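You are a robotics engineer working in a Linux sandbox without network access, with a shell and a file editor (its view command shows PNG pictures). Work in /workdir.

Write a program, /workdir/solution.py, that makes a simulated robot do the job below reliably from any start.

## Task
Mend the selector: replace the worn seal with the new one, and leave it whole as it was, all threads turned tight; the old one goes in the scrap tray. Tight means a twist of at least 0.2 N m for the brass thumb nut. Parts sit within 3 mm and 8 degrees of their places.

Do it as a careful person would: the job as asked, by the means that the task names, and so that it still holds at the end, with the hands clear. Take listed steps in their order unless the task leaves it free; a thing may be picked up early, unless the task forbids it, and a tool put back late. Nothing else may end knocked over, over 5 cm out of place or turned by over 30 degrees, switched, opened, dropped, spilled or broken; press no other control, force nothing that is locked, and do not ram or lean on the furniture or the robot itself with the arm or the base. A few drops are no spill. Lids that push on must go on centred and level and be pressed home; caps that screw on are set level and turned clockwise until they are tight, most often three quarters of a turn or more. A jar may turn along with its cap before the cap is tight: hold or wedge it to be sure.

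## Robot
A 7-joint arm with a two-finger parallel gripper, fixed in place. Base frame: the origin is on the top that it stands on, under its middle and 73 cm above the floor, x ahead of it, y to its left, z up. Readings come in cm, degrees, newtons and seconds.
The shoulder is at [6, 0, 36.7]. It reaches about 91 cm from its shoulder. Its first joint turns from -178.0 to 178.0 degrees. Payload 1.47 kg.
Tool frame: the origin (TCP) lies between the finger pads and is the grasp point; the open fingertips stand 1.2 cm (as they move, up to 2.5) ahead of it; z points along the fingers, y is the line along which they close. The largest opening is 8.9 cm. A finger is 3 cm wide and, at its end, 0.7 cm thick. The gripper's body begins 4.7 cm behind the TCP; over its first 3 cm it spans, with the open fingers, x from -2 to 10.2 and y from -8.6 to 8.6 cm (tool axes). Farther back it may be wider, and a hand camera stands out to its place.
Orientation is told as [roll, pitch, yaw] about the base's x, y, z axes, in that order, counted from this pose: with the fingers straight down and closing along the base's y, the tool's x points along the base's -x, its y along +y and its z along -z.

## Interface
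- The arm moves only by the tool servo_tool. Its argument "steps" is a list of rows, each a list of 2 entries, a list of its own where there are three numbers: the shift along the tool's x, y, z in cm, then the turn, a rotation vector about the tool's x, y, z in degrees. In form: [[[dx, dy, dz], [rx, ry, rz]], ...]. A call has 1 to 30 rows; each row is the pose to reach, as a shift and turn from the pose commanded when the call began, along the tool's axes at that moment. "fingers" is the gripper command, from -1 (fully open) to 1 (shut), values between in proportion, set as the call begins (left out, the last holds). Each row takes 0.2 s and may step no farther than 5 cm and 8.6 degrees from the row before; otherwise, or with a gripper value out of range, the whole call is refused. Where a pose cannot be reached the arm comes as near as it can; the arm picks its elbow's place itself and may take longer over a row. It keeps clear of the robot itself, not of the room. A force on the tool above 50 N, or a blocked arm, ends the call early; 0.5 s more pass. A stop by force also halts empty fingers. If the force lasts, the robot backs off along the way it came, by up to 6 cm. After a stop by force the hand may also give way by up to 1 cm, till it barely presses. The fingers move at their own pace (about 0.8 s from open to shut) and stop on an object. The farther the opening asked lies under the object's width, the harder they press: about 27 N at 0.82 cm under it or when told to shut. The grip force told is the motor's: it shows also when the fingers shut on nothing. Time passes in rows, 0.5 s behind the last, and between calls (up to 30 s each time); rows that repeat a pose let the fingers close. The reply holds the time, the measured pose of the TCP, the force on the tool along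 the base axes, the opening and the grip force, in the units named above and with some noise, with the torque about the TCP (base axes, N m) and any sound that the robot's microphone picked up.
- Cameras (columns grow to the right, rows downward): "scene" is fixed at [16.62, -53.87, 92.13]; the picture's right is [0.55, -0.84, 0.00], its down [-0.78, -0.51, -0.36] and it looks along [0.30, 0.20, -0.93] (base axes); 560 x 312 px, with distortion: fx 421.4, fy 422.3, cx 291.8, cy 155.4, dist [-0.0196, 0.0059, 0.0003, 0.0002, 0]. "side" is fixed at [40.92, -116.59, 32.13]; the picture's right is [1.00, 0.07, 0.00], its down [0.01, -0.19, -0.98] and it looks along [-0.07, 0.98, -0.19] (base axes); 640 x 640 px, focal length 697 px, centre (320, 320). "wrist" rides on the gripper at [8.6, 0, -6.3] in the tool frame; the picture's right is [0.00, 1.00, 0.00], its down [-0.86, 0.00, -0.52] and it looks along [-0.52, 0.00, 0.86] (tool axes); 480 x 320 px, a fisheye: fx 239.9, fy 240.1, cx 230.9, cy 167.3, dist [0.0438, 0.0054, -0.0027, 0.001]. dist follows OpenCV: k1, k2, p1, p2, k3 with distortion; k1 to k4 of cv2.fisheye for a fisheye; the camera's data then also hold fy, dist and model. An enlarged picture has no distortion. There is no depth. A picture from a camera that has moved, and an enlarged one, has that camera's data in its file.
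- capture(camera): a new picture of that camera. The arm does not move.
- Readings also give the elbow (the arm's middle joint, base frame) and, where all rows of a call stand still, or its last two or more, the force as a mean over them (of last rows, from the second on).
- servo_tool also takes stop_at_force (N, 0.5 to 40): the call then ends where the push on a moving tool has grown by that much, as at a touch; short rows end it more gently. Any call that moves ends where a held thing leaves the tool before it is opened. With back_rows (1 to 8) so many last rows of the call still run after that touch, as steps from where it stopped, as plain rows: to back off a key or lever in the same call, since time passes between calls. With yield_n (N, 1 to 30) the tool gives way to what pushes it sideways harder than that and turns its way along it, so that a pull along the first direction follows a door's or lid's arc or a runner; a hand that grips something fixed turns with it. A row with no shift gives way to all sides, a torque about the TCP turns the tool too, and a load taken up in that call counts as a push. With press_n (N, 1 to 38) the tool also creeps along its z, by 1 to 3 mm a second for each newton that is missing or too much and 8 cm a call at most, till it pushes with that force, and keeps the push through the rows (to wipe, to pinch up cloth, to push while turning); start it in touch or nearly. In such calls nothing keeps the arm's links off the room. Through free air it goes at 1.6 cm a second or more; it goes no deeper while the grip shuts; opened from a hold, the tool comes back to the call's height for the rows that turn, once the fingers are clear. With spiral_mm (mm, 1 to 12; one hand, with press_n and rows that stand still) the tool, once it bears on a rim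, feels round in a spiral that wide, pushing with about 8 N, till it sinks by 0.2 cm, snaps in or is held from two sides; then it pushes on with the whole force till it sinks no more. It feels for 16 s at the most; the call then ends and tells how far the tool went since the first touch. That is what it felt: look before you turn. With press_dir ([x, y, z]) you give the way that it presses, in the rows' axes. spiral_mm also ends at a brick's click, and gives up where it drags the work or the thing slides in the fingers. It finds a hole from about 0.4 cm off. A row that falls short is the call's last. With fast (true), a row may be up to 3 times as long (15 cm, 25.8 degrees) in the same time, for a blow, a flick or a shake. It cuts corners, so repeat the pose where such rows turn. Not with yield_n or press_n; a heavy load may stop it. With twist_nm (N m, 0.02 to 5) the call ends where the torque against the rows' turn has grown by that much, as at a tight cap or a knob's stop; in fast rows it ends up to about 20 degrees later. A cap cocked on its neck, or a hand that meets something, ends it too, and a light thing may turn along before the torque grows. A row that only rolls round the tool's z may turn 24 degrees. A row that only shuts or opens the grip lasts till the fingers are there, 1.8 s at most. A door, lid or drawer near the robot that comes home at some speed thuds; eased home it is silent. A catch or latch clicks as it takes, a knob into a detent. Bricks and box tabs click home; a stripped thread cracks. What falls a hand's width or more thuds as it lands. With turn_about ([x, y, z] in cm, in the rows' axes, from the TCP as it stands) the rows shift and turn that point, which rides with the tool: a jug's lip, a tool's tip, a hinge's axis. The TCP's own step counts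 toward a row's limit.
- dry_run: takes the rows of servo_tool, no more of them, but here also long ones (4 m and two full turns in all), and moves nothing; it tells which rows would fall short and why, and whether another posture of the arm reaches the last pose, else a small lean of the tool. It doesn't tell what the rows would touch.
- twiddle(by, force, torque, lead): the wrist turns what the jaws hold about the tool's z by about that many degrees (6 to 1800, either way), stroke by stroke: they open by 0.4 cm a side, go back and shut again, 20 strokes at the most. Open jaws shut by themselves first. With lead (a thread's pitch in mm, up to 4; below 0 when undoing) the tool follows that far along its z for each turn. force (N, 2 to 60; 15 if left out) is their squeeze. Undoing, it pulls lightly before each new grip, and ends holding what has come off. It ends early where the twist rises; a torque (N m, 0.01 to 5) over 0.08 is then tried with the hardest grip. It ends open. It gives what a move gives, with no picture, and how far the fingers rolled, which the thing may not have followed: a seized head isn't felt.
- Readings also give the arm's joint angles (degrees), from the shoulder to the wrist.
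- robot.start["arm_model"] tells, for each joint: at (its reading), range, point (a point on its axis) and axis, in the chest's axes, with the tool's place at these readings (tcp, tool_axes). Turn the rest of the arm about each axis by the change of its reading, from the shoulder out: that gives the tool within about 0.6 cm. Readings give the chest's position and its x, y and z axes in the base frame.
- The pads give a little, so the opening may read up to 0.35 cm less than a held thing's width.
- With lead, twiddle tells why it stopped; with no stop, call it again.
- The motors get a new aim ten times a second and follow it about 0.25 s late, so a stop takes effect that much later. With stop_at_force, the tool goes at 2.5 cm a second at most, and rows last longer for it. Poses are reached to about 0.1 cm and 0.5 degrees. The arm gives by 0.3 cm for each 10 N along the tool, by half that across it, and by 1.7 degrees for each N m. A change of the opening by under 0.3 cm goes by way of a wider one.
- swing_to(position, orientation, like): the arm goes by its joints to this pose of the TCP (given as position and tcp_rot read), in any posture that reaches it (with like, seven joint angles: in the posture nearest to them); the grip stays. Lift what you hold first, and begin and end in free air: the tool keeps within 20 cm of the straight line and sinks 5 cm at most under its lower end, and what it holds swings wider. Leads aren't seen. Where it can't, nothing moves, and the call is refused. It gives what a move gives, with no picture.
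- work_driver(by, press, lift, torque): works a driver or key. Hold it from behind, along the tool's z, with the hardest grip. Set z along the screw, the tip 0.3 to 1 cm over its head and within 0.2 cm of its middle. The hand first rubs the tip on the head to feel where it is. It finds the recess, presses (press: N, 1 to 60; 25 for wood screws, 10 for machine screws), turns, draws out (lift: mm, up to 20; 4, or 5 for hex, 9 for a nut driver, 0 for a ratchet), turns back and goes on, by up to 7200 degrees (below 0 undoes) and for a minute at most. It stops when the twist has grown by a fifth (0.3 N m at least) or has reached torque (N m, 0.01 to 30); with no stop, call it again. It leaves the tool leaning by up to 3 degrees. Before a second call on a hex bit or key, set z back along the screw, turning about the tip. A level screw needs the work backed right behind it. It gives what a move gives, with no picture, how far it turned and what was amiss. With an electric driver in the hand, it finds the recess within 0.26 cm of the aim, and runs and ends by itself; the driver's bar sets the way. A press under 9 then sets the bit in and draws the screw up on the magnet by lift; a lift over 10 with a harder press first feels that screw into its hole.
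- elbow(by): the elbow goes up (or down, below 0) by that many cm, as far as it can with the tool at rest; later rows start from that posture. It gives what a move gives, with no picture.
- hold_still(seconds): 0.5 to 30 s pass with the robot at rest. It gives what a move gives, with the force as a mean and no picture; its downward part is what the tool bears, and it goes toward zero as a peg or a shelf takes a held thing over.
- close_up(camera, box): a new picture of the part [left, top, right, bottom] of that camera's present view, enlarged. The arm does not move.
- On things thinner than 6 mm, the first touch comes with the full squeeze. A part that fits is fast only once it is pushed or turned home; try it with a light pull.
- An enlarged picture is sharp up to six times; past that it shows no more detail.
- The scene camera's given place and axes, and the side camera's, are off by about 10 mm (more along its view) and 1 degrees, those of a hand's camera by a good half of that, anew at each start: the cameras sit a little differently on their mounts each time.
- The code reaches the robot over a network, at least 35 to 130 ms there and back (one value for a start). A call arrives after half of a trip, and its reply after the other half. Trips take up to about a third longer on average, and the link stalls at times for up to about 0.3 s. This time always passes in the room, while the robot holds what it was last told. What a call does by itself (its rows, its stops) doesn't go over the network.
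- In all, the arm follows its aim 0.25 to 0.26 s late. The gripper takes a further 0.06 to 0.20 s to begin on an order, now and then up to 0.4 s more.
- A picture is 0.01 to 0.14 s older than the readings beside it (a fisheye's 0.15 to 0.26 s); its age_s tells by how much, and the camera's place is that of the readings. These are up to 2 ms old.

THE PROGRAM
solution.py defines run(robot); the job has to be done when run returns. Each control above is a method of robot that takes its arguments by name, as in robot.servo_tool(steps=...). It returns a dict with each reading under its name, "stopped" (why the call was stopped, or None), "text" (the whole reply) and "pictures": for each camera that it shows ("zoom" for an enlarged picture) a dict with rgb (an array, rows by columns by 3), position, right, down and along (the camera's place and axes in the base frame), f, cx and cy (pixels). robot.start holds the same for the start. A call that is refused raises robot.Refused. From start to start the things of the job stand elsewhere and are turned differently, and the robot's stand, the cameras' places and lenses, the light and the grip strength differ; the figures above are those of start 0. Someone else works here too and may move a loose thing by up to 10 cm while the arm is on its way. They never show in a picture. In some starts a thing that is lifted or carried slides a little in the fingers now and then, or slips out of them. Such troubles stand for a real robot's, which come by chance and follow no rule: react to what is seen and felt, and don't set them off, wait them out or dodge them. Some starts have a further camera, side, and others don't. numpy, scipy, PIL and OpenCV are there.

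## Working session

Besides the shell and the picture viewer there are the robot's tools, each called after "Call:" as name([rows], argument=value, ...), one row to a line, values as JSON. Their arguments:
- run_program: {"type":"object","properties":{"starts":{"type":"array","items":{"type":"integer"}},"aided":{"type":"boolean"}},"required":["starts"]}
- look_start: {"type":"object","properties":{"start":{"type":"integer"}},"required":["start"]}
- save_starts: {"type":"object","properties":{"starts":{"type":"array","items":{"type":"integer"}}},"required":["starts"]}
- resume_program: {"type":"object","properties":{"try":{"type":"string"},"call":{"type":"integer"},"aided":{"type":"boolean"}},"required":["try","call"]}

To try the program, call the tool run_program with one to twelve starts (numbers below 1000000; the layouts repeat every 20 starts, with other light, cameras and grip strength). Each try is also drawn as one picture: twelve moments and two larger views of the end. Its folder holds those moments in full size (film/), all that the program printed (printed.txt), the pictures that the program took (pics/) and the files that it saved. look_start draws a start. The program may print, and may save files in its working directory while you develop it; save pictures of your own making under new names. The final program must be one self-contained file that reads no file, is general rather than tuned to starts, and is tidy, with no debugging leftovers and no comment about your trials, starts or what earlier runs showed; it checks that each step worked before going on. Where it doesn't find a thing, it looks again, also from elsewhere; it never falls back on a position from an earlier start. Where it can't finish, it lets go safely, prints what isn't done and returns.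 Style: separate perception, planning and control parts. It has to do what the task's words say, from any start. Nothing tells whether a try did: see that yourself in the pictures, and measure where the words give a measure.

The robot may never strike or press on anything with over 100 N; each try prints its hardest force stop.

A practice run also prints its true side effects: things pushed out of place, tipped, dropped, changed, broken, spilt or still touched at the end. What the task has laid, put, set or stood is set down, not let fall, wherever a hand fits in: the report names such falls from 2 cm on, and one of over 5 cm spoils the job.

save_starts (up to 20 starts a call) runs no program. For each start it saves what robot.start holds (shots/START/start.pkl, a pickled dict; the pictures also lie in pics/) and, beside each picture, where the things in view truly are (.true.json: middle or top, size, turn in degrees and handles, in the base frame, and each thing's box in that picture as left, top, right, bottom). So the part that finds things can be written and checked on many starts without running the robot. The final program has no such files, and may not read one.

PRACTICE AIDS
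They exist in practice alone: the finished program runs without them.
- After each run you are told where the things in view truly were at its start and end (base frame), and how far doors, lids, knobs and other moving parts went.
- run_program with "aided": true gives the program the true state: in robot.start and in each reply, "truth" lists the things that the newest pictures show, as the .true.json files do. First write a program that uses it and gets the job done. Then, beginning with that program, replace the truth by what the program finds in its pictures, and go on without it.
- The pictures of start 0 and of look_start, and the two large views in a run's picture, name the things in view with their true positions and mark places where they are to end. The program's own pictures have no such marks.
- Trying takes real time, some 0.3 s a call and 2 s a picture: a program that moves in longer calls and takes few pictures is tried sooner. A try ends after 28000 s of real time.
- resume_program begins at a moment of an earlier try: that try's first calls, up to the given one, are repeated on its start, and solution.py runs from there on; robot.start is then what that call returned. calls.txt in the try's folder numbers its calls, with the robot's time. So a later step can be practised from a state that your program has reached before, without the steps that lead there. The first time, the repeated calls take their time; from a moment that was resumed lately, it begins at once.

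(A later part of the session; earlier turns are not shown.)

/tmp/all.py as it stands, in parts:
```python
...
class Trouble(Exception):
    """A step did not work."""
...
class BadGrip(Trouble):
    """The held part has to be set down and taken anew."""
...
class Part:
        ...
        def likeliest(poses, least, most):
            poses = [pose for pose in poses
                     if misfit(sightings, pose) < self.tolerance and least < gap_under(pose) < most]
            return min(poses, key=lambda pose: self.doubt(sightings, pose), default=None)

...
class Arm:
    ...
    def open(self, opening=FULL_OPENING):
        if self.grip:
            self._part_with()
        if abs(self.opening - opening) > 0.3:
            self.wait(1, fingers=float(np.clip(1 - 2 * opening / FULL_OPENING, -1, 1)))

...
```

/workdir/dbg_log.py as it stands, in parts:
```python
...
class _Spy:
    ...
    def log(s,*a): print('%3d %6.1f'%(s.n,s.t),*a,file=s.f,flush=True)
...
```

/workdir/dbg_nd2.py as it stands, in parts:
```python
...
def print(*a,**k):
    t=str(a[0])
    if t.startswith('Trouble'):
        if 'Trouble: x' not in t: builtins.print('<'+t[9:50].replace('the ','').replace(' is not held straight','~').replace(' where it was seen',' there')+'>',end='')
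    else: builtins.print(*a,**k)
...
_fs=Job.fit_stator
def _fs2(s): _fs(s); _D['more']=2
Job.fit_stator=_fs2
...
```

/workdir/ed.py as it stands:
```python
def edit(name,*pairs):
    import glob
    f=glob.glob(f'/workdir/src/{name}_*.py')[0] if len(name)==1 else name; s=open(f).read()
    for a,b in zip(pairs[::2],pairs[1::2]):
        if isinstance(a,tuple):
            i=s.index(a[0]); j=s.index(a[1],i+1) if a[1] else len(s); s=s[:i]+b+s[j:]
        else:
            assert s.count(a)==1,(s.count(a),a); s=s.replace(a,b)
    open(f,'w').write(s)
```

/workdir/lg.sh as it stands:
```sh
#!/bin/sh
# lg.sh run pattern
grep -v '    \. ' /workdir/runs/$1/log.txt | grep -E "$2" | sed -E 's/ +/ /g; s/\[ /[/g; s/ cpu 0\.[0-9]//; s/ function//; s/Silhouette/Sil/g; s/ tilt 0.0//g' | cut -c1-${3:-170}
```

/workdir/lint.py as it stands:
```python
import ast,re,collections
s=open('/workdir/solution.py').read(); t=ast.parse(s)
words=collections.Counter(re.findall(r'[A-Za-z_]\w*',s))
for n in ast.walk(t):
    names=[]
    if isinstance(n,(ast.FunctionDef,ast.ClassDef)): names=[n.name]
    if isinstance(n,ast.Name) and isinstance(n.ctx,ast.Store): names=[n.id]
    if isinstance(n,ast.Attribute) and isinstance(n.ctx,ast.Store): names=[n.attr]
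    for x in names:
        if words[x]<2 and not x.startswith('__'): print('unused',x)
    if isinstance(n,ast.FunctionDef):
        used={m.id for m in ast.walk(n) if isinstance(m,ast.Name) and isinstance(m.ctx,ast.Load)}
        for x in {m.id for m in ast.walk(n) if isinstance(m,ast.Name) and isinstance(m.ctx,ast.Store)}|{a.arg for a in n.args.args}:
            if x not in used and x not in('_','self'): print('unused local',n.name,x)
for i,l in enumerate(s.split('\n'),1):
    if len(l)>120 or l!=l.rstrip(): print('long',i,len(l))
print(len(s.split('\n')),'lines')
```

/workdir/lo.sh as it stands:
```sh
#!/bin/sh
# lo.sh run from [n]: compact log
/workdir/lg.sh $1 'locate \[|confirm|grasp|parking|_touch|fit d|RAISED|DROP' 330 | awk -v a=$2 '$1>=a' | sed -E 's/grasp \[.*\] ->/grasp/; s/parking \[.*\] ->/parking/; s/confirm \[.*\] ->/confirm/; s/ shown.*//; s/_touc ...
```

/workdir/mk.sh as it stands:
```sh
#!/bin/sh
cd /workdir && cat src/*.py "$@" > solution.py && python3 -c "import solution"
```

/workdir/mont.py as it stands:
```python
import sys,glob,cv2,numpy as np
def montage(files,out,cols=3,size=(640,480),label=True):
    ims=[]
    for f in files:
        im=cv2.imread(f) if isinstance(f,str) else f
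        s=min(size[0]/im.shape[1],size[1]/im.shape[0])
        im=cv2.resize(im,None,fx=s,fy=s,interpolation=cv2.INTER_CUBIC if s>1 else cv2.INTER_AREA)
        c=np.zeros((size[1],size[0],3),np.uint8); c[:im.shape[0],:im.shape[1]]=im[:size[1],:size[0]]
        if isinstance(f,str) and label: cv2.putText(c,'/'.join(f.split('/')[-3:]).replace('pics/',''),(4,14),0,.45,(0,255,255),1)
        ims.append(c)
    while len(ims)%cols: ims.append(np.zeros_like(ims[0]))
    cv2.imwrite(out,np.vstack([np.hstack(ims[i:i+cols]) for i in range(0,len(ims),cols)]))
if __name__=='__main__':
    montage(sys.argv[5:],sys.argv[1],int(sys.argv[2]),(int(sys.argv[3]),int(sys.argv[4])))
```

View /workdir/pics/m.png

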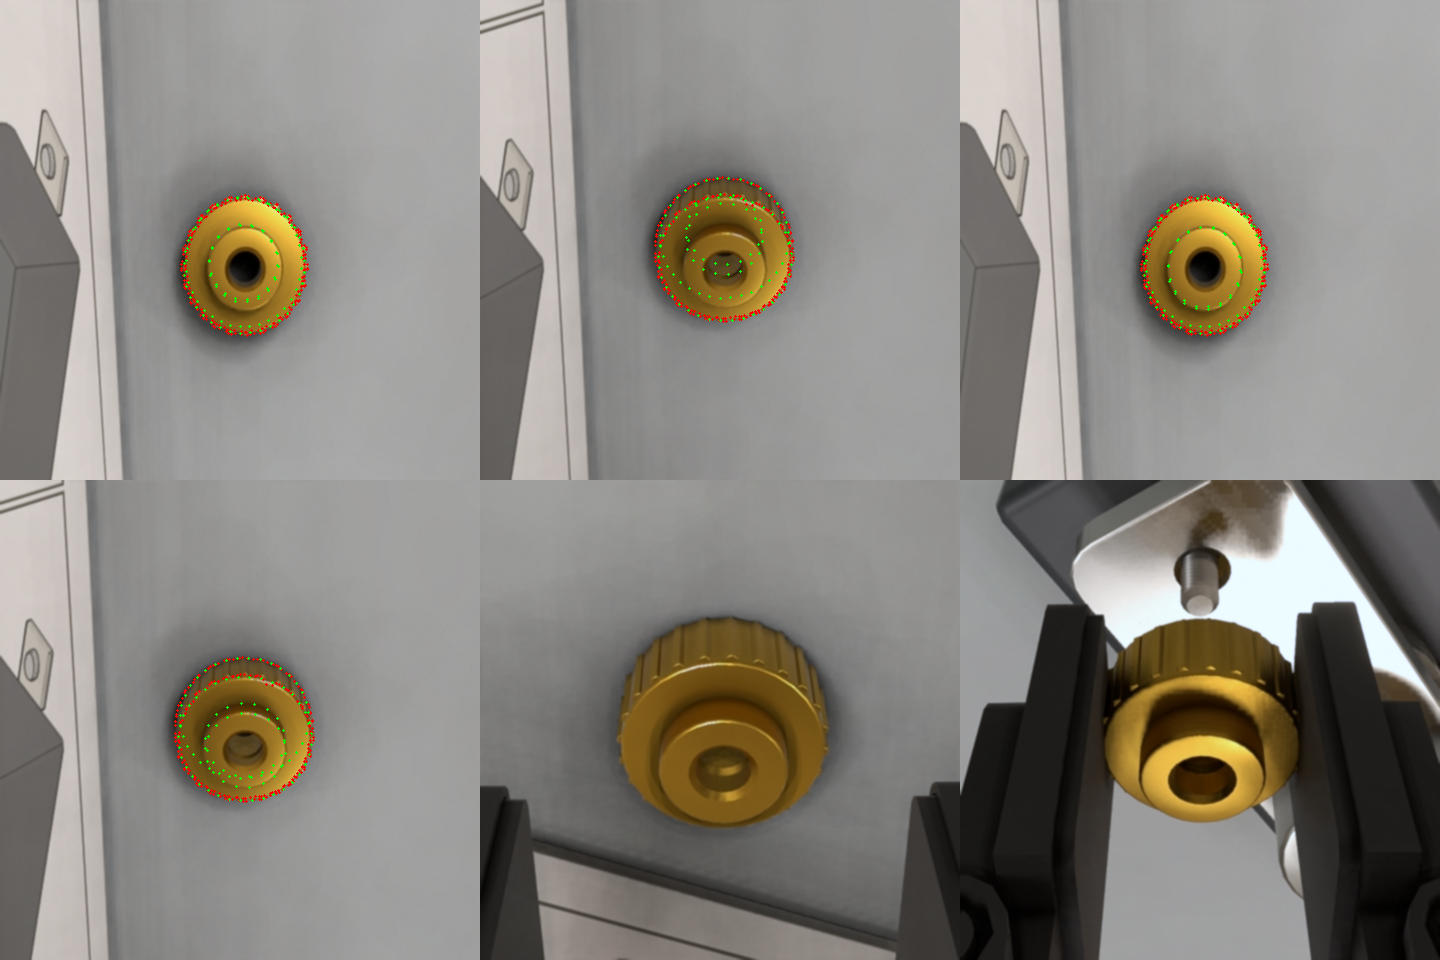

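```bash
cd /workdir && cat > t1.py <<'E'
from dev import *
import re,collections
Z=collections.defaultdict(list)
for run in sorted(glob.glob('runs/0[456]*')):
    if not os.path.exists(run+'/log.txt'): continue
    L=open(run+'/log.txt').read().split('\n')
    for i,l in enumerate(L):
        if 'locate [[' in l and i+1<len(L) and '_examine' in L[i+1]:
            m=re.search(r'-> P\(\[(.*?)\] yaw (\S+) tilt (\S+)\)',l)
            if m:
                z=float(m.group(1).split()[2]); t=round(float(m.group(3))); k=re.search(r'_examine \[(?:near |far )?([a-z ]+)',L[i+1]).group(1)
                if z<2.2 and t in(0,180): Z[k,t].append(z)
for k,z in Z.items(): print(k,len(z),np.percentile(z,[0,1,5,50,95,99,100]))
E
python3 t1.py
```

```text
('new seal', 0) 186 [-0.058 -0.041 -0.013  0.04   0.101  0.124  0.146]
('nut', 0) 344 [-0.289 -0.086 -0.026  0.043  0.135  0.197  0.467]
('stator head', 0) 198 [-0.096 -0.044 -0.025  0.036  0.099  0.12   0.215]
('worn seal', 0) 103 [-0.061 -0.055 -0.023  0.358  0.426  0.438  0.447]
('nut', 180) 57 [1.485 1.504 1.545 1.603 1.689 1.705 1.715]
```

```bash
cd /workdir && python3 - <<'E'
from ed import edit
edit('d','likeliest(resting, -0.3, 0.3)','likeliest(resting, -0.18, 0.32)')
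edit('h','raise Trouble(f"nothing was felt','raise BadGrip(f"nothing was felt')
E
./mk.sh && python3 lint.py; sed -e "s/^SEED=.*/SEED=9; LIMIT={'worn seal':2,'new seal':2,'stator head':1}/" -e "s/_D\['more'\]=2/_D['more']=0/" dbg_nd2.py > dbg_nd3.py; echo "Job.fit_nut=lambda *a,**k:None" >> dbg_nd3.py; ./mk.sh dbg_log.py dbg_nd3.py
```

```text
unused run
1898 lines
```

Call:
run_program(starts=[42,43,44,45,48,51,58,59], aided=true)

```text
start 42: the program ran to its end; ended at 858 s after 532 calls; force stops 0; side effects: none; picture: runs/065_start42/film.png
truly, at the start (base frame, cm): new seal middle [39.9, -16.3, 0.6], turned -136.0 degrees; stator head middle [41.4, -32.2, 8.0], turned -45.0 degrees; brass thumb nut middle [37.3, -28.1, 8.1], turned -45.0 degrees; brass thumb nut middle [45.5, -36.3, 8.1], turned -45.0 degrees; scrap tray top [57.5, -37.2, 0.4], turned -48.0 degrees; leaflet middle [65.7, -17.1, 13.3], turned -47.0 degrees; filter cartridge middle [23.7, 22.3, 3.5], turned -45.0 degrees; reagent tube middle [20.9, 19.4, 3.2], turned -45.0 degrees; filter cartridge middle [26.5, 25.1, 3.5], turned -45.0 degrees; reagent tube middle [18.0, 16.6, 3.2], turned -45.0 degrees
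truly, at the end (base frame, cm): new seal middle [41.3, -32.2, 5.9], turned -45.0 degrees; stator head middle [41.3, -32.2, 8.0], turned -45.0 degrees; brass thumb nut middle [45.8, -22.2, 0.8], turned -3.0 degrees; brass thumb nut middle [34.4, -19.5, 0.8], turned -2.0 degrees; worn seal middle [57.3, -37.5, 1.0], turned -139.0 degrees; scrap tray top [57.6, -37.2, 0.4], turned -49.0 degrees; scrap tray middle [57.6, -37.2, 1.4], turned -49.0 degrees; leaflet middle [65.7, -17.1, 13.3], turned -47.0 degrees

stat [0,-5,10] {(1,-9,4):20}
worn [4,2,10] {(27,-11,1):180}
new  [-4,3,10] {(-9,6,1):0}<new seal is not there.>
new  [-2,2,7] {(0,12,1):0}

start 43: the program ran to its end; ended at 968 s after 569 calls; force stops 0; side effects: none; picture: runs/065_start43/film.png
truly, at the start (base frame, cm): new seal middle [32.5, -45.2, 0.6], turned 151.0 degrees; stator head middle [48.4, -39.2, 8.0], turned -45.0 degrees; brass thumb nut middle [44.3, -35.1, 8.1], turned -45.0 degrees; brass thumb nut middle [52.5, -43.3, 8.1], turned -45.0 degrees; worn seal middle [48.4, -39.2, 5.9], turned -45.0 degrees; scrap tray top [55.3, -59.5, 0.4], turned -78.0 degrees; leaflet middle [68.4, -16.3, 13.3], turned -41.0 degrees
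truly, at the end (base frame, cm): new seal middle [48.4, -39.3, 5.9], turned 136.0 degrees; stator head middle [48.5, -39.3, 8.0], turned -45.0 degrees; brass thumb nut middle [39.9, -24.9, 0.8], turned -4.0 degrees; brass thumb nut middle [58.3, -34.9, 0.8], turned -3.0 degrees; worn seal middle [54.9, -58.5, 1.0], turned -131.0 degrees; scrap tray top [55.3, -59.5, 0.4], turned -78.0 degrees; scrap tray middle [55.3, -59.5, 1.4], turned -78.0 degrees; leaflet middle [68.4, -16.3, 13.3], turned -41.0 degrees

stat [0,-5,10] {(2,-13,2):0}
worn [6,-3,10] {(5,-3,6):90}
worn [10,-4,11] {(-1,-10,1):15}
new  [-1,-3,7] {(2,-6,1):0}
new  [0,-1,7] {(-13,-1,1):0}

start 44: the program ran to its end; ended at 920 s after 578 calls; force stops 0; side effects: none; picture: runs/065_start44/film.png
truly, at the start (base frame, cm): new seal middle [47.7, -28.4, 0.6], turned -164.0 degrees; stator head middle [44.9, -35.7, 8.0], turned -45.0 degrees; brass thumb nut middle [40.8, -31.6, 8.1], turned -45.0 degrees; brass thumb nut middle [49.0, -39.8, 8.1], turned -45.0 degrees; worn seal middle [44.9, -35.7, 5.9], turned -45.0 degrees; scrap tray top [55.8, -47.8, 0.4], turned 47.0 degrees; leaflet middle [55.3, -11.0, 13.3], turned -36.0 degrees
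truly, at the end (base frame, cm): new seal middle [44.9, -35.7, 5.9], turned 135.0 degrees; stator head middle [44.9, -35.8, 8.0], turned -45.0 degrees; brass thumb nut middle [36.6, -21.5, 0.8], turned -2.0 degrees; brass thumb nut middle [54.9, -31.6, 0.8], turned -1.0 degrees; worn seal middle [55.9, -47.7, 1.0], turned -90.0 degrees; scrap tray top [55.8, -47.9, 0.4], turned 47.0 degrees; scrap tray middle [55.8, -47.9, 1.4], turned 47.0 degrees; leaflet middle [55.3, -11.0, 13.3], turned -36.0 degrees

stat [0,-5,10] {(3,-11,2):0}
worn [1,0,10] {(4,0,6):138}
worn [5,0,12] {(3,1,6):21}<new seal is not there.>
new  [0,2,7] {(-2,14,1):0}
new  [0,1,7] {(-3,14,1):0}

start 45: the program ran to its end; ended at 892 s after 552 calls; force stops 0; side effects: none; picture: runs/065_start45/film.png
truly, at the start (base frame, cm): new seal middle [42.5, -25.0, 0.6], turned 174.0 degrees; stator head middle [52.0, -35.7, 8.0], turned -45.0 degrees; brass thumb nut middle [47.9, -31.6, 8.1], turned -45.0 degrees; brass thumb nut middle [56.1, -39.8, 8.1], turned -45.0 degrees; worn seal middle [52.0, -35.7, 5.9], turned -45.0 degrees; scrap tray top [66.5, -54.1, 0.4], turned -41.0 degrees
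truly, at the end (base frame, cm): new seal middle [52.0, -35.7, 5.9], turned 137.0 degrees; stator head middle [52.0, -35.8, 8.0], turned -45.0 degrees; brass thumb nut middle [39.4, -17.3, 0.8], turned -10.0 degrees; brass thumb nut middle [61.8, -31.4, 0.8], turned -10.0 degrees; worn seal middle [64.8, -52.7, 1.0], turned 143.0 degrees; scrap tray top [66.5, -54.2, 0.4], turned -41.0 degrees; scrap tray middle [66.5, -54.2, 1.4], turned -41.0 degrees; leaflet middle [69.4, -12.8, 13.3], turned -39.0 degrees

stat [0,-3,10] {(0,-1,8):1}
worn [8,-1,10] {(11,-14,1):0}
new  [-1,0,9] {(-2,-13,1):18}
new  [0,-3,7] {(1,-6,1):0}

start 48: the program ran to its end; ended at 924 s after 585 calls; force stops 0; side effects: none; picture: runs/065_start48/film.png
truly, at the start (base frame, cm): new seal middle [4.4, -42.4, 0.6], turned -92.0 degrees; stator head middle [11.5, -42.0, 8.0], turned -90.0 degrees; brass thumb nut middle [11.5, -36.2, 8.1], turned -90.0 degrees; brass thumb nut middle [11.5, -47.8, 8.1], turned -90.0 degrees; worn seal middle [11.5, -42.0, 5.9], turned -90.0 degrees; scrap tray top [2.4, -60.9, 0.4], turned -87.0 degrees; scrap tray middle [2.4, -60.9, 1.4], turned -87.0 degrees; leaflet middle [43.4, -48.5, 13.3], turned -103.0 degrees
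truly, at the end (base frame, cm): new seal middle [11.5, -42.0, 5.9], turned -90.0 degrees; stator head middle [11.5, -42.0, 8.0], turned -90.0 degrees; brass thumb nut middle [21.5, -36.0, 0.8], turned -53.0 degrees; brass thumb nut middle [21.4, -44.0, 0.8], turned -52.0 degrees; worn seal middle [2.4, -61.0, 1.0], turned -99.0 degrees; scrap tray top [2.4, -60.9, 0.4], turned -87.0 degrees; scrap tray middle [2.4, -60.9, 1.4], turned -87.0 degrees; leaflet middle [43.4, -48.5, 13.3], turned -103.0 degrees

stat [0,1,10] {(-4,1,7):34}
worn [5,-3,10] {(6,-2,5):0}
worn [7,-3,10] {(6,-3,5):0}
new  [0,-1,7] {(2,-7,1):0}
new  [1,-3,7] {(2,-6,1):180}<new seal~.><new seal~.>

start 51: the program ran to its end; ended at 979 s after 566 calls; force stops 0; side effects: none; picture: runs/065_start51/film.png
truly, at the start (base frame, cm): new seal middle [47.8, 45.6, 0.6], turned 89.0 degrees; stator head middle [35.7, 52.0, 8.0], turned 45.0 degrees; brass thumb nut middle [31.6, 47.9, 8.1], turned 45.0 degrees; brass thumb nut middle [39.8, 56.1, 8.1], turned 45.0 degrees; worn seal middle [35.7, 52.0, 5.9], turned 45.0 degrees; scrap tray top [50.6, 64.9, 0.4], turned -34.0 degrees; reagent tube middle [-15.9, 31.5, 3.2], turned 45.0 degrees; filter cartridge middle [-18.7, 34.3, 3.5], turned 45.0 degrees; reagent tube middle [-13.1, 28.6, 3.2], turned 45.0 degrees; filter cartridge middle [-21.6, 37.1, 3.5], turned 45.0 degrees; pipette tip middle [-10.3, 25.8, 3.0], turned 45.0 degrees; pipette tip middle [-7.4, 23.0, 3.0], turned 45.0 degrees; filter module middle [-19.7, 23.8, 2.1], turned 48.0 degrees; leaflet middle [17.3, 69.7, 13.3], turned 52.0 degrees; tip module middle [-26.8, 30.5, 2.1], turned 38.0 degrees; cold module middle [-12.9, 16.8, 2.1],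 turned 50.0 degrees
truly, at the end (base frame, cm): new seal middle [35.7, 52.0, 5.9], turned 45.0 degrees; stator head middle [35.7, 52.0, 8.0], turned 45.0 degrees; brass thumb nut middle [21.6, 43.5, 0.8], turned 72.0 degrees; brass thumb nut middle [31.2, 60.5, 0.8], turned 85.0 degrees; worn seal middle [50.2, 64.5, 1.0], turned -70.0 degrees; scrap tray top [50.6, 64.9, 0.4], turned -34.0 degrees; scrap tray middle [50.6, 64.9, 1.4], turned -34.0 degrees; leaflet middle [17.3, 69.7, 13.3], turned 52.0 degrees
<far nut slipped out of fingers.>
stat [0,-1,10] {(0,1,8):1}
worn [1,0,10] {(1,-11,1):180}
new  [1,-3,6] {(2,-6,1):180}<new seal~.>
new  [-5,-3,9] {(-2,-8,1):180}<new seal~.><new seal~.><new seal slipped out of fingers.>

start 58: the program ran to its end; ended at 888 s after 551 calls; force stops 0; side effects: none; picture: runs/065_start58/film.png
truly, at the start (base frame, cm): new seal middle [38.9, -20.0, 0.6], turned -27.0 degrees; stator head middle [41.4, -32.2, 8.0], turned -45.0 degrees; brass thumb nut middle [37.3, -28.1, 8.1], turned -45.0 degrees; brass thumb nut middle [45.5, -36.3, 8.1], turned -45.0 degrees; scrap tray top [52.2, -30.6, 0.4], turned 134.0 degrees; leaflet middle [66.4, -20.7, 13.3], turned -43.0 degrees; scrap tray middle [52.2, -30.6, 1.4], turned 134.0 degrees
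truly, at the end (base frame, cm): new seal middle [38.9, -20.0, 0.6], turned -27.0 degrees; stator head middle [34.3, -42.2, 1.5], turned -49.0 degrees; brass thumb nut middle [33.0, -15.2, 0.8], turned -4.0 degrees; brass thumb nut middle [47.0, -46.4, 0.8], turned -33.0 degrees; worn seal middle [58.4, -26.2, 1.7], turned 34.0 degrees; scrap tray top [52.2, -30.6, 0.4], turned 134.0 degrees; leaflet middle [66.7, -20.5, 13.3], turned -44.0 degrees; scrap tray middle [52.2, -30.6, 1.4], turned 134.0 degrees

stat [0,-1,10] {(-4,10,4):20}
worn [2,3,8] {(8,16,2):56}<hand met something.><hand met something.><there is no room to grasp worn seal.><there is no room to grasp worn seal.><there is no room to grasp worn seal.><there is no room to grasp worn seal.><there is no room to grasp worn seal.><there is no room to grasp worn seal.><there is no room to grasp worn seal.><there is no room to grasp worn seal.><there is no room to grasp worn seal.><there is no room to grasp worn seal.><there is no room to grasp worn seal.><there is no room to grasp worn seal.><there is no room to grasp worn seal.><there is no room to grasp worn seal.><there is no room to grasp worn seal.><there is no room to grasp worn seal.><there is no room to grasp worn seal.><there is no room to grasp worn seal.><there is no room to grasp worn seal.><there is no room to grasp worn seal.><there is no room to grasp worn seal.>Stopped: 24 tries failed. Not done: put the worn seal in the scrap tray; fit the new seal; put the stator head back; screw the near nut on; screw the far nut on; tighten both nuts; see that the worn seal is still in the tray.

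start 59: the program ran to its end; ended at 841 s after 534 calls; force stops 0; side effects: none; picture: runs/065_start59/film.png
truly, at the start (base frame, cm): new seal middle [34.4, -23.8, 0.6], turned -85.0 degrees; stator head middle [48.4, -32.2, 8.0], turned -45.0 degrees; brass thumb nut middle [44.3, -28.1, 8.1], turned -45.0 degrees; brass thumb nut middle [52.5, -36.3, 8.1], turned -45.0 degrees; worn seal middle [48.4, -32.2, 5.9], turned -45.0 degrees; scrap tray top [56.5, -26.2, 0.4], turned -141.0 degrees; scrap tray middle [56.5, -26.2, 1.4], turned -141.0 degrees; leaflet middle [74.1, -12.1, 13.3], turned -31.0 degrees
truly, at the end (base frame, cm): new seal middle [48.4, -32.2, 5.9], turned 135.0 degrees; stator head middle [48.5, -32.2, 8.0], turned -45.0 degrees; brass thumb nut middle [39.9, -18.1, 0.8], turned -10.0 degrees; brass thumb nut middle [48.4, -18.1, 0.8], turned -9.0 degrees; worn seal middle [56.6, -26.3, 1.0], turned 24.0 degrees; scrap tray top [56.5, -26.2, 0.4], turned -141.0 degrees; scrap tray middle [56.5, -26.2, 1.4], turned -141.0 degrees; leaflet middle [74.1, -12.1, 13.3], turned -31.0 degrees

stat [0,-5,10] {(-2,-11,2):0}
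worn [1,4,8] {(1,9,1):180}
new  [-7,-2,9] {(-11,-2,1):0}
new  [-4,-1,10] {(-15,-7,1):180}<new seal~.><new seal~.>
```

```bash
cd /workdir && ./mk.sh && python3 lint.py && md5sum solution.py
```

```text
unused run
1898 lines
4e4715b32df040a53a2913f3b512bf72  solution.py
```

Call:
run_program(starts=[92,93,94,95,96,97,98,99,100,101,102,103])

```text
start 92: the program ran to its end; ended at 1024 s after 617 calls; force stops 0; side effects: none; picture: runs/066_start92/film.png
truly, at the start (base frame, cm): new seal middle [16.3, -25.8, 0.6], turned -172.0 degrees; stator head middle [34.3, -25.1, 8.0], turned -45.0 degrees; brass thumb nut middle [30.2, -21.0, 8.1], turned -45.0 degrees; brass thumb nut middle [38.4, -29.2, 8.1], turned -45.0 degrees; worn seal middle [34.3, -25.1, 5.9], turned -45.0 degrees; scrap tray top [45.0, -38.9, 0.4], turned 75.0 degrees; scrap tray middle [45.0, -38.9, 1.4], turned 75.0 degrees
truly, at the end (base frame, cm): new seal middle [34.3, -25.1, 5.9], turned 135.0 degrees; stator head middle [34.3, -25.1, 8.0], turned -45.0 degrees; brass thumb nut middle [30.2, -21.0, 8.1], turned 65.0 degrees; brass thumb nut middle [38.4, -29.2, 8.1], turned 68.0 degrees; worn seal middle [45.0, -38.9, 1.0], turned -48.0 degrees; scrap tray top [45.0, -38.9, 0.4], turned 75.0 degrees; scrap tray middle [45.0, -38.9, 1.4], turned 75.0 degrees; leaflet middle [59.2, -3.3, 13.3], turned -55.0 degrees

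start 93: the program ran to its end; ended at 1075 s after 642 calls; force stops 0; side effects: none; picture: runs/066_start93/film.png
truly, at the start (base frame, cm): new seal middle [42.5, -39.5, 0.6], turned 74.0 degrees; stator head middle [44.9, -28.6, 8.0], turned -45.0 degrees; brass thumb nut middle [40.8, -24.5, 8.1], turned -45.0 degrees; brass thumb nut middle [49.0, -32.7, 8.1], turned -45.0 degrees; scrap tray top [53.8, -42.4, 0.4], turned 40.0 degrees
truly, at the end (base frame, cm): new seal middle [44.9, -28.7, 5.9], turned 135.0 degrees; stator head middle [44.9, -28.7, 8.0], turned -45.0 degrees; brass thumb nut middle [40.8, -24.5, 8.1], turned 70.0 degrees; brass thumb nut middle [49.0, -32.7, 8.1], turned 65.0 degrees; worn seal middle [53.8, -42.5, 1.0], turned -40.0 degrees; scrap tray top [53.8, -42.4, 0.4], turned 40.0 degrees; scrap tray middle [53.8, -42.4, 1.4], turned 40.0 degrees; leaflet middle [71.0, -10.9, 13.3], turned -25.0 degrees
Trouble: the stator head is not where it was seen.

start 94: the program ran to its end; ended at 1028 s after 599 calls; force stops 0; side effects: none; picture: runs/066_start94/film.png
truly, at the start (base frame, cm): new seal middle [33.2, -24.4, 0.6], turned 48.0 degrees; stator head middle [44.9, -28.6, 8.0], turned -45.0 degrees; brass thumb nut middle [40.8, -24.5, 8.1], turned -45.0 degrees; brass thumb nut middle [49.0, -32.7, 8.1], turned -45.0 degrees; scrap tray top [54.1, -42.0, 0.4], turned 31.0 degrees
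truly, at the end (base frame, cm): new seal middle [44.9, -28.7, 5.9], turned 135.0 degrees; stator head middle [44.9, -28.7, 8.0], turned -46.0 degrees; brass thumb nut middle [40.8, -24.5, 8.1], turned 96.0 degrees; brass thumb nut middle [49.0, -32.7, 8.1], turned 56.0 degrees; worn seal middle [54.2, -42.0, 1.0], turned -40.0 degrees; scrap tray top [54.1, -42.0, 0.4], turned 31.0 degrees; scrap tray middle [54.1, -42.0, 1.4], turned 31.0 degrees; leaflet middle [73.0, -11.5, 13.3], turned -40.0 degrees

start 95: the program ran to its end; ended at 1115 s after 655 calls; force stops 0; side effects: none; picture: runs/066_start95/film.png
truly, at the start (base frame, cm): new seal middle [60.6, -22.8, 0.6], turned 1.0 degrees; stator head middle [52.0, -35.7, 8.0], turned -45.0 degrees; brass thumb nut middle [47.9, -31.6, 8.1], turned -45.0 degrees; brass thumb nut middle [56.1, -39.8, 8.1], turned -45.0 degrees; worn seal middle [52.0, -35.7, 5.9], turned -45.0 degrees; scrap tray top [67.2, -43.9, 0.4], turned -141.0 degrees; pipette tip middle [25.8, 10.3, 3.0], turned -45.0 degrees; reagent tube middle [28.6, 13.1, 3.2], turned -45.0 degrees; reagent tube middle [31.5, 15.9, 3.2], turned -45.0 degrees; pipette tip middle [23.0, 7.4, 3.0], turned -45.0 degrees; filter cartridge middle [34.3, 18.7, 3.5], turned -45.0 degrees; filter cartridge middle [37.1, 21.6, 3.5], turned -45.0 degrees; filter module middle [23.8, 19.7, 2.1], turned -42.0 degrees; cold module middle [16.8, 12.9, 2.1], turned -40.0 degrees; tip module middle [30.5, 26.8, 2.1], turned -52.0 degrees
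truly, at the end (base frame, cm): new seal middle [52.0, -35.7, 5.9], turned -45.0 degrees; stator head middle [52.0, -35.7, 8.0], turned -46.0 degrees; brass thumb nut middle [47.9, -31.6, 8.1], turned 77.0 degrees; brass thumb nut middle [56.1, -39.8, 8.0], turned 51.0 degrees; worn seal middle [67.2, -43.8, 1.0], turned -32.0 degrees; scrap tray top [67.2, -43.9, 0.4], turned -141.0 degrees; scrap tray middle [67.2, -43.9, 1.4], turned -141.0 degrees; leaflet middle [74.2, -12.4, 13.3], turned -44.0 degrees
Trouble: the new seal is not where it was seen.

start 96: the program ran to its end; ended at 1071 s after 632 calls; force stops 0; side effects: none; picture: runs/066_start96/film.png
truly, at the start (base frame, cm): new seal middle [42.1, -34.0, 0.6], turned 145.0 degrees; stator head middle [44.9, -28.6, 8.0], turned -45.0 degrees; brass thumb nut middle [40.8, -24.5, 8.1], turned -45.0 degrees; brass thumb nut middle [49.0, -32.7, 8.1], turned -45.0 degrees; worn seal middle [44.9, -28.6, 5.9], turned -45.0 degrees; scrap tray top [57.4, -45.2, 0.4], turned -10.0 degrees; leaflet middle [59.5, -9.9, 13.3], turned -49.0 degrees; filter cartridge middle [30.1, 28.6, 3.5], turned -45.0 degrees; filter cartridge middle [27.2, 25.8, 3.5], turned -45.0 degrees; reagent tube middle [24.4, 23.0, 3.2], turned -45.0 degrees; reagent tube middle [21.6, 20.2, 3.2], turned -45.0 degrees; pipette tip middle [18.7, 17.3, 3.0], turned -45.0 degrees; pipette tip middle [15.9, 14.5, 3.0], turned -45.0 degrees
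truly, at the end (base frame, cm): new seal middle [44.9, -28.6, 5.9], turned -45.0 degrees; stator head middle [44.9, -28.6, 8.0], turned -46.0 degrees; brass thumb nut middle [40.8, -24.5, 8.1], turned 78.0 degrees; brass thumb nut middle [49.0, -32.7, 8.0], turned 50.0 degrees; worn seal middle [57.5, -45.4, 1.0], turned -55.0 degrees; scrap tray top [57.4, -45.2, 0.4], turned -10.0 degrees; scrap tray middle [57.4, -45.2, 1.4], turned -10.0 degrees; leaflet middle [59.5, -9.9, 13.3], turned -49.0 degrees
Trouble: the new seal is not held straight.

start 97: the program ran to its end; ended at 1036 s after 628 calls; force stops 0; side effects: none; picture: runs/066_start97/film.png
truly, at the start (base frame, cm): new seal middle [35.6, -17.9, 0.6], turned -78.0 degrees; stator head middle [44.9, -35.7, 8.0], turned -45.0 degrees; brass thumb nut middle [40.8, -31.6, 8.1], turned -45.0 degrees; brass thumb nut middle [49.0, -39.8, 8.1], turned -45.0 degrees; scrap tray top [58.4, -47.5, 0.4], turned -51.0 degrees; leaflet middle [69.3, -18.8, 13.3], turned -27.0 degrees; scrap tray middle [58.4, -47.5, 1.4], turned -51.0 degrees
truly, at the end (base frame, cm): new seal middle [44.9, -35.7, 5.9], turned -45.0 degrees; stator head middle [44.9, -35.7, 8.0], turned -46.0 degrees; brass thumb nut middle [40.8, -31.6, 8.1], turned 73.0 degrees; brass thumb nut middle [49.0, -39.8, 8.0], turned 50.0 degrees; worn seal middle [58.5, -47.5, 1.0], turned 0.0 degrees; scrap tray top [58.5, -47.5, 0.4], turned -51.0 degrees; scrap tray middle [58.5, -47.5, 1.4], turned -51.0 degrees; leaflet middle [69.3, -18.8, 13.3], turned -27.0 degrees
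Trouble: the near nut does not come up.

start 98: the program ran to its end; ended at 1036 s after 604 calls; force stops 0; side effects: none; picture: runs/066_start98/film.png
truly, at the start (base frame, cm): new seal middle [38.9, -20.0, 0.6], turned -27.0 degrees; stator head middle [41.4, -32.2, 8.0], turned -45.0 degrees; brass thumb nut middle [37.3, -28.1, 8.1], turned -45.0 degrees; brass thumb nut middle [45.5, -36.3, 8.1], turned -45.0 degrees; worn seal middle [41.4, -32.2, 5.9], turned -45.0 degrees; scrap tray top [52.2, -30.6, 0.4], turned 134.0 degrees; scrap tray middle [52.2, -30.6, 1.4], turned 134.0 degrees; leaflet middle [66.4, -20.7, 13.3], turned -43.0 degrees
truly, at the end (base frame, cm): new seal middle [41.4, -32.2, 5.9], turned -45.0 degrees; stator head middle [41.3, -32.2, 8.0], turned -45.0 degrees; brass thumb nut middle [37.3, -28.1, 8.1], turned 141.0 degrees; brass thumb nut middle [45.5, -36.3, 8.1], turned 71.0 degrees; worn seal middle [52.2, -30.7, 1.0], turned -96.0 degrees; scrap tray top [52.2, -30.6, 0.4], turned 134.0 degrees; scrap tray middle [52.2, -30.6, 1.4], turned 134.0 degrees; leaflet middle [66.4, -20.7, 13.3], turned -43.0 degrees

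start 99: the program ran to its end; ended at 1011 s after 613 calls; force stops 0; side effects: none; picture: runs/066_start99/film.png
truly, at the start (base frame, cm): new seal middle [34.4, -23.8, 0.6], turned -85.0 degrees; stator head middle [48.4, -32.2, 8.0], turned -45.0 degrees; brass thumb nut middle [44.3, -28.1, 8.1], turned -45.0 degrees; brass thumb nut middle [52.5, -36.3, 8.1], turned -45.0 degrees; scrap tray top [56.5, -26.2, 0.4], turned -141.0 degrees; scrap tray middle [56.5, -26.2, 1.4], turned -141.0 degrees
truly, at the end (base frame, cm): new seal middle [48.4, -32.2, 5.9], turned -45.0 degrees; stator head middle [48.4, -32.2, 8.0], turned -45.0 degrees; brass thumb nut middle [44.3, -28.1, 8.1], turned 65.0 degrees; brass thumb nut middle [52.5, -36.3, 8.1], turned 84.0 degrees; worn seal middle [56.5, -26.2, 1.0], turned -26.0 degrees; scrap tray top [56.5, -26.2, 0.4], turned -141.0 degrees; scrap tray middle [56.5, -26.2, 1.4], turned -141.0 degrees; leaflet middle [74.1, -12.1, 13.3], turned -31.0 degrees

start 100: the program ran to its end; ended at 1130 s after 664 calls; force stops 0; side effects: none; picture: runs/066_start100/film.png
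truly, at the start (base frame, cm): new seal middle [27.9, -24.9, 0.6], turned 105.0 degrees; stator head middle [44.9, -35.7, 8.0], turned -45.0 degrees; brass thumb nut middle [40.8, -31.6, 8.1], turned -45.0 degrees; brass thumb nut middle [49.0, -39.8, 8.1], turned -45.0 degrees; worn seal middle [44.9, -35.7, 5.9], turned -45.0 degrees; scrap tray top [53.5, -49.3, 0.4], turned -7.0 degrees
truly, at the end (base frame, cm): new seal middle [44.9, -35.7, 5.9], turned 135.0 degrees; stator head middle [44.9, -35.8, 8.0], turned -46.0 degrees; brass thumb nut middle [40.8, -31.6, 8.1], turned 86.0 degrees; brass thumb nut middle [49.0, -39.8, 8.1], turned 43.0 degrees; worn seal middle [53.5, -49.4, 1.0], turned -63.0 degrees; scrap tray top [53.5, -49.3, 0.4], turned -7.0 degrees; scrap tray middle [53.5, -49.3, 1.4], turned -7.0 degrees; leaflet middle [64.4, -20.2, 13.3], turned -55.0 degrees
Trouble: the far nut hangs on its thread.
Trouble: the far nut slipped out of the fingers.
Trouble: the stator head slipped out of the fingers.

start 101: the program ran to its end; ended at 1083 s after 618 calls; force stops 0; side effects: none; picture: runs/066_start101/film.png
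truly, at the start (base frame, cm): new seal middle [41.0, 7.1, 0.6], turned -133.0 degrees; stator head middle [67.0, 6.5, 8.0], turned 0.0 degrees; brass thumb nut middle [61.2, 6.5, 8.1], turned 0.0 degrees; brass thumb nut middle [72.8, 6.5, 8.1], turned 0.0 degrees; worn seal middle [67.0, 6.5, 5.9], turned 0.0 degrees; scrap tray top [87.3, 9.0, 0.4], turned -17.0 degrees; leaflet middle [57.4, 32.0, 13.3], turned -6.0 degrees
truly, at the end (base frame, cm): new seal middle [67.0, 6.5, 5.9], turned 179.0 degrees; stator head middle [67.0, 6.5, 8.0], turned -1.0 degrees; brass thumb nut middle [61.2, 6.5, 8.1], turned 136.0 degrees; brass thumb nut middle [72.8, 6.5, 8.0], turned 100.0 degrees; worn seal middle [86.9, 8.8, 1.0], turned 25.0 degrees; scrap tray top [87.3, 9.0, 0.4], turned -17.0 degrees; scrap tray middle [87.3, 9.0, 1.4], turned -17.0 degrees; leaflet middle [57.4, 32.0, 13.3], turned -6.0 degrees
Trouble: the near nut is not where it was seen.

start 102: the program ran to its end; ended at 1004 s after 602 calls; force stops 0; side effects: none; picture: runs/066_start102/film.png
truly, at the start (base frame, cm): new seal middle [39.9, -16.3, 0.6], turned -136.0 degrees; stator head middle [41.4, -32.2, 8.0], turned -45.0 degrees; brass thumb nut middle [37.3, -28.1, 8.1], turned -45.0 degrees; brass thumb nut middle [45.5, -36.3, 8.1], turned -45.0 degrees; worn seal middle [41.4, -32.2, 5.9], turned -45.0 degrees; scrap tray top [57.5, -37.2, 0.4], turned -48.0 degrees; scrap tray middle [57.5, -37.2, 1.4], turned -48.0 degrees
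truly, at the end (base frame, cm): new seal middle [41.4, -32.2, 5.9], turned 135.0 degrees; stator head middle [41.4, -32.2, 8.0], turned -45.0 degrees; brass thumb nut middle [37.3, -28.1, 8.1], turned 67.0 degrees; brass thumb nut middle [45.5, -36.3, 8.1], turned 79.0 degrees; worn seal middle [57.6, -37.2, 1.0], turned -8.0 degrees; scrap tray top [57.5, -37.2, 0.4], turned -48.0 degrees; scrap tray middle [57.5, -37.2, 1.4], turned -48.0 degrees; leaflet middle [65.7, -17.1, 13.3], turned -47.0 degrees
Trouble: the stator head slipped out of the fingers.

start 103: the program ran to its end; ended at 1072 s after 628 calls; force stops 0; side effects: none; picture: runs/066_start103/film.png
truly, at the start (base frame, cm): new seal middle [32.5, -45.2, 0.6], turned 151.0 degrees; stator head middle [48.4, -39.2, 8.0], turned -45.0 degrees; brass thumb nut middle [44.3, -35.1, 8.1], turned -45.0 degrees; brass thumb nut middle [52.5, -43.3, 8.1], turned -45.0 degrees; scrap tray top [55.3, -59.5, 0.4], turned -78.0 degrees; leaflet middle [68.4, -16.3, 13.3], turned -41.0 degrees
truly, at the end (base frame, cm): new seal middle [48.4, -39.3, 5.9], turned 134.0 degrees; stator head middle [48.5, -39.3, 8.0], turned -46.0 degrees; brass thumb nut middle [44.3, -35.1, 8.1], turned 76.0 degrees; brass thumb nut middle [52.5, -43.3, 8.0], turned 56.0 degrees; worn seal middle [55.4, -59.6, 1.0], turned -38.0 degrees; scrap tray top [55.3, -59.5, 0.4], turned -78.0 degrees; scrap tray middle [55.3, -59.5, 1.4], turned -78.0 degrees; leaflet middle [68.4, -16.3, 13.3], turned -41.0 degrees
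```

```bash
cd /workdir && cp solution.py v/good_4e4715b3.py && cp -r src v/src_4e4715b3; ./mk.sh dbg_log.py; cat depth.py
```

```text
import sys,glob,numpy as np,cv2,json,re
from scipy import ndimage
def brass(im):
    h,s,v=cv2.split(cv2.cvtColor(cv2.GaussianBlur(im,(0,0),1.5).astype(np.float32),cv2.COLOR_BGR2HSV))
    m=(h>27)&(h<60)&(s>0.62); l,n=ndimage.label(ndimage.binary_opening(m,iterations=3))
    c=[(np.hypot(*(np.array(ndimage.center_of_mass(l==k))-320)),k) for k in range(1,n+1) if (l==k).sum()>2500]
    return ndimage.find_objects((l==min(c)[1]).astype(int))[0]
for run in sys.argv[1:]:
    out=[]
    for i in (0,1):
        try:
            fs=sorted(glob.glob(f'runs/{run}/nut{i}_*.png'),key=lambda f:int(f.split('_')[-1][:-4])); a,b=[cv2.imread(f) for f in fs]
            ys,xs=brass(a); w=xs.stop-xs.start; sc=w/2.5
            g=lambda im:cv2.GaussianBlur(im.astype(np.float32).mean(2),(0,0),1.2)
            x0,x1,y0,y1=xs.start+int(.27*w),xs.start+int(.73*w),ys.start+int(.04*w),ys.start+int(.33*w)
            W=np.array([[1,0,x0],[0,1,y0]],np.float32); cc,W=cv2.findTransformECC(g(a)[y0:y1,x0:x1],g(b),W,cv2.MOTION_TRANSLATION,(3,200,1e-7))
            out.append('%d (%.2f, %d px/cm)'%((W[1,2]-y0)/sc/.96*3600,cc,sc))
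        except Exception as e: out.append('?')
    L=open(f'runs/{run}/log.txt').read()
    tw=re.findall(r"'fingers': 1.0, 'twist_nm': ([\d.]+).*j7 [-\d.]+ (.{0,25})",L); F=re.findall(r"'fingers': 1.0.*gap [\d.]+ ([\d.]+)",L)
    print(run,'depth',out,'grip',F[0] if F else '',' '.join(t+('*' if 'the' in s else '') for t,s in tw))
```

Call:
run_program(starts=[97,98,100])

```text
start 97: the program ran to its end; ended at 1009 s after 610 calls; force stops 0; side effects: none; picture: runs/067_start97/film.png
truly, at the start (base frame, cm): new seal middle [35.6, -17.9, 0.6], turned -78.0 degrees; stator head middle [44.9, -35.7, 8.0], turned -45.0 degrees; brass thumb nut middle [40.8, -31.6, 8.1], turned -45.0 degrees; brass thumb nut middle [49.0, -39.8, 8.1], turned -45.0 degrees; scrap tray top [58.4, -47.5, 0.4], turned -51.0 degrees; leaflet middle [69.3, -18.8, 13.3], turned -27.0 degrees; scrap tray middle [58.4, -47.5, 1.4], turned -51.0 degrees
truly, at the end (base frame, cm): new seal middle [44.9, -35.7, 5.9], turned -45.0 degrees; stator head middle [44.9, -35.7, 8.0], turned -46.0 degrees; brass thumb nut middle [40.8, -31.6, 8.1], turned 65.0 degrees; brass thumb nut middle [49.0, -39.8, 8.0], turned 57.0 degrees; worn seal middle [58.5, -47.5, 1.0], turned 1.0 degrees; scrap tray top [58.4, -47.5, 0.4], turned -51.0 degrees; scrap tray middle [58.4, -47.5, 1.4], turned -51.0 degrees; leaflet middle [69.3, -18.8, 13.3], turned -27.0 degrees

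start 98: the program ran to its end; ended at 1041 s after 608 calls; force stops 0; side effects: none; picture: runs/067_start98/film.png
truly, at the start (base frame, cm): new seal middle [38.9, -20.0, 0.6], turned -27.0 degrees; stator head middle [41.4, -32.2, 8.0], turned -45.0 degrees; brass thumb nut middle [37.3, -28.1, 8.1], turned -45.0 degrees; brass thumb nut middle [45.5, -36.3, 8.1], turned -45.0 degrees; worn seal middle [41.4, -32.2, 5.9], turned -45.0 degrees; scrap tray top [52.2, -30.6, 0.4], turned 134.0 degrees; scrap tray middle [52.2, -30.6, 1.4], turned 134.0 degrees; leaflet middle [66.4, -20.7, 13.3], turned -43.0 degrees
truly, at the end (base frame, cm): new seal middle [41.4, -32.2, 5.9], turned -45.0 degrees; stator head middle [41.3, -32.2, 8.0], turned -45.0 degrees; brass thumb nut middle [37.3, -28.1, 8.1], turned 90.0 degrees; brass thumb nut middle [45.5, -36.3, 8.0], turned 68.0 degrees; worn seal middle [52.2, -30.7, 1.0], turned -96.0 degrees; scrap tray top [52.2, -30.6, 0.4], turned 134.0 degrees; scrap tray middle [52.2, -30.6, 1.4], turned 134.0 degrees; leaflet middle [66.4, -20.7, 13.3], turned -43.0 degrees

start 100: the program ran to its end; ended at 1201 s after 734 calls; force stops 0; side effects: none; picture: runs/067_start100/film.png
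truly, at the start (base frame, cm): new seal middle [27.9, -24.9, 0.6], turned 105.0 degrees; stator head middle [44.9, -35.7, 8.0], turned -45.0 degrees; brass thumb nut middle [40.8, -31.6, 8.1], turned -45.0 degrees; brass thumb nut middle [49.0, -39.8, 8.1], turned -45.0 degrees; worn seal middle [44.9, -35.7, 5.9], turned -45.0 degrees; scrap tray top [53.5, -49.3, 0.4], turned -7.0 degrees
truly, at the end (base frame, cm): new seal middle [44.9, -35.7, 5.9], turned 135.0 degrees; stator head middle [44.9, -35.7, 8.0], turned -46.0 degrees; brass thumb nut middle [40.8, -31.6, 8.1], turned -10.0 degrees; brass thumb nut middle [49.0, -39.8, 8.1], turned 46.0 degrees; worn seal middle [53.5, -49.3, 1.0], turned -63.0 degrees; scrap tray top [53.5, -49.3, 0.4], turned -7.0 degrees; scrap tray middle [53.5, -49.3, 1.4], turned -7.0 degrees; leaflet middle [64.4, -20.2, 13.3], turned -55.0 degrees
Trouble: the stator head is not where it was seen.
Trouble: the stator head slipped out of the fingers.
Trouble: the stator head slipped out of the fingers.
Trouble: the near nut slipped out of the fingers.
Trouble: the near nut is not held straight.
Trouble: the near nut slipped out of the fingers.
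```

```bash
cd /workdir && python3 depth.py 067_start97 067_start98 067_start100; ./lg.sh 067_start100 'RAISED' 120; n=$(./lg.sh 067_start100 'not where' | head -1 | cut -d' ' -f1); ./lo.sh 067_start100 $((n-8)) 10; for d in runs/0[56]*; do grep -l "does not come up\|hangs on" $d/printed.txt; done
```

```text
067_start97 depth ['?', '?'] grip 23.0 0.25* 0.25* 0.25* 0.25*
067_start98 depth ['60 (0.96, 61 px/cm)', '30 (0.98, 55 px/cm)'] grip 27.8 0.25* 0.25* 0.25* 0.25*
067_start100 depth ['67 (0.91, 52 px/cm)', '-11 (0.83, 57 px/cm)'] grip 24.4 0.25* 0.25* 0.25* 0.25*
341 538.3 pick RAISED Trouble('the stator head is not where it was seen')
361 566.0 pick RAISED Trouble('the stator head slipped out of the fingers')
383 597.7 seat RAISED Trouble('the stator head slipped out of the fingers')
441 690.8 start_nut RAISED Trouble('the near nut slipped out of the fingers')
462 722.8 start_nut RAISED BadGrip('the near nut is not held straight')
489 771.0 start_nut RAISED Trouble('the near nut slipped out of the fingers')
336 locate [[Marks Marks]] -> P([-4.05 -10.03 0.04] yaw 57.8) 0.00
336 grasp P([-4.05 -10.03 3.57] yaw 1.0 tilt 180.0) spin 10
341 confirm False
341 pick RAISED Trouble('the stator head is not where it was seen')
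349 locate [[Marks Marks]] -> P([-9.56 -10.91 -0.00] yaw 57.6) 0.00
349 grasp P([-9.56 -10.91 3.52] yaw -1.2 tilt 180.0) spin 10
354 fit d [0. -0.03 0.00] rot [0. 0. -0.05] mis 0.00 chg 0.02
354 confirm True
358 fit d [-0.01 0.03 -0.01] rot [0. -0. 0.04] mis 0.00 chg 0.03
358 confirm True
runs/050_start43/printed.txt
runs/054_start59/printed.txt
runs/055_start71/printed.txt
runs/056_start733014/printed.txt
runs/056_start75/printed.txt
runs/063_start55/printed.txt
runs/066_start100/printed.txt
runs/066_start97/printed.txt
```

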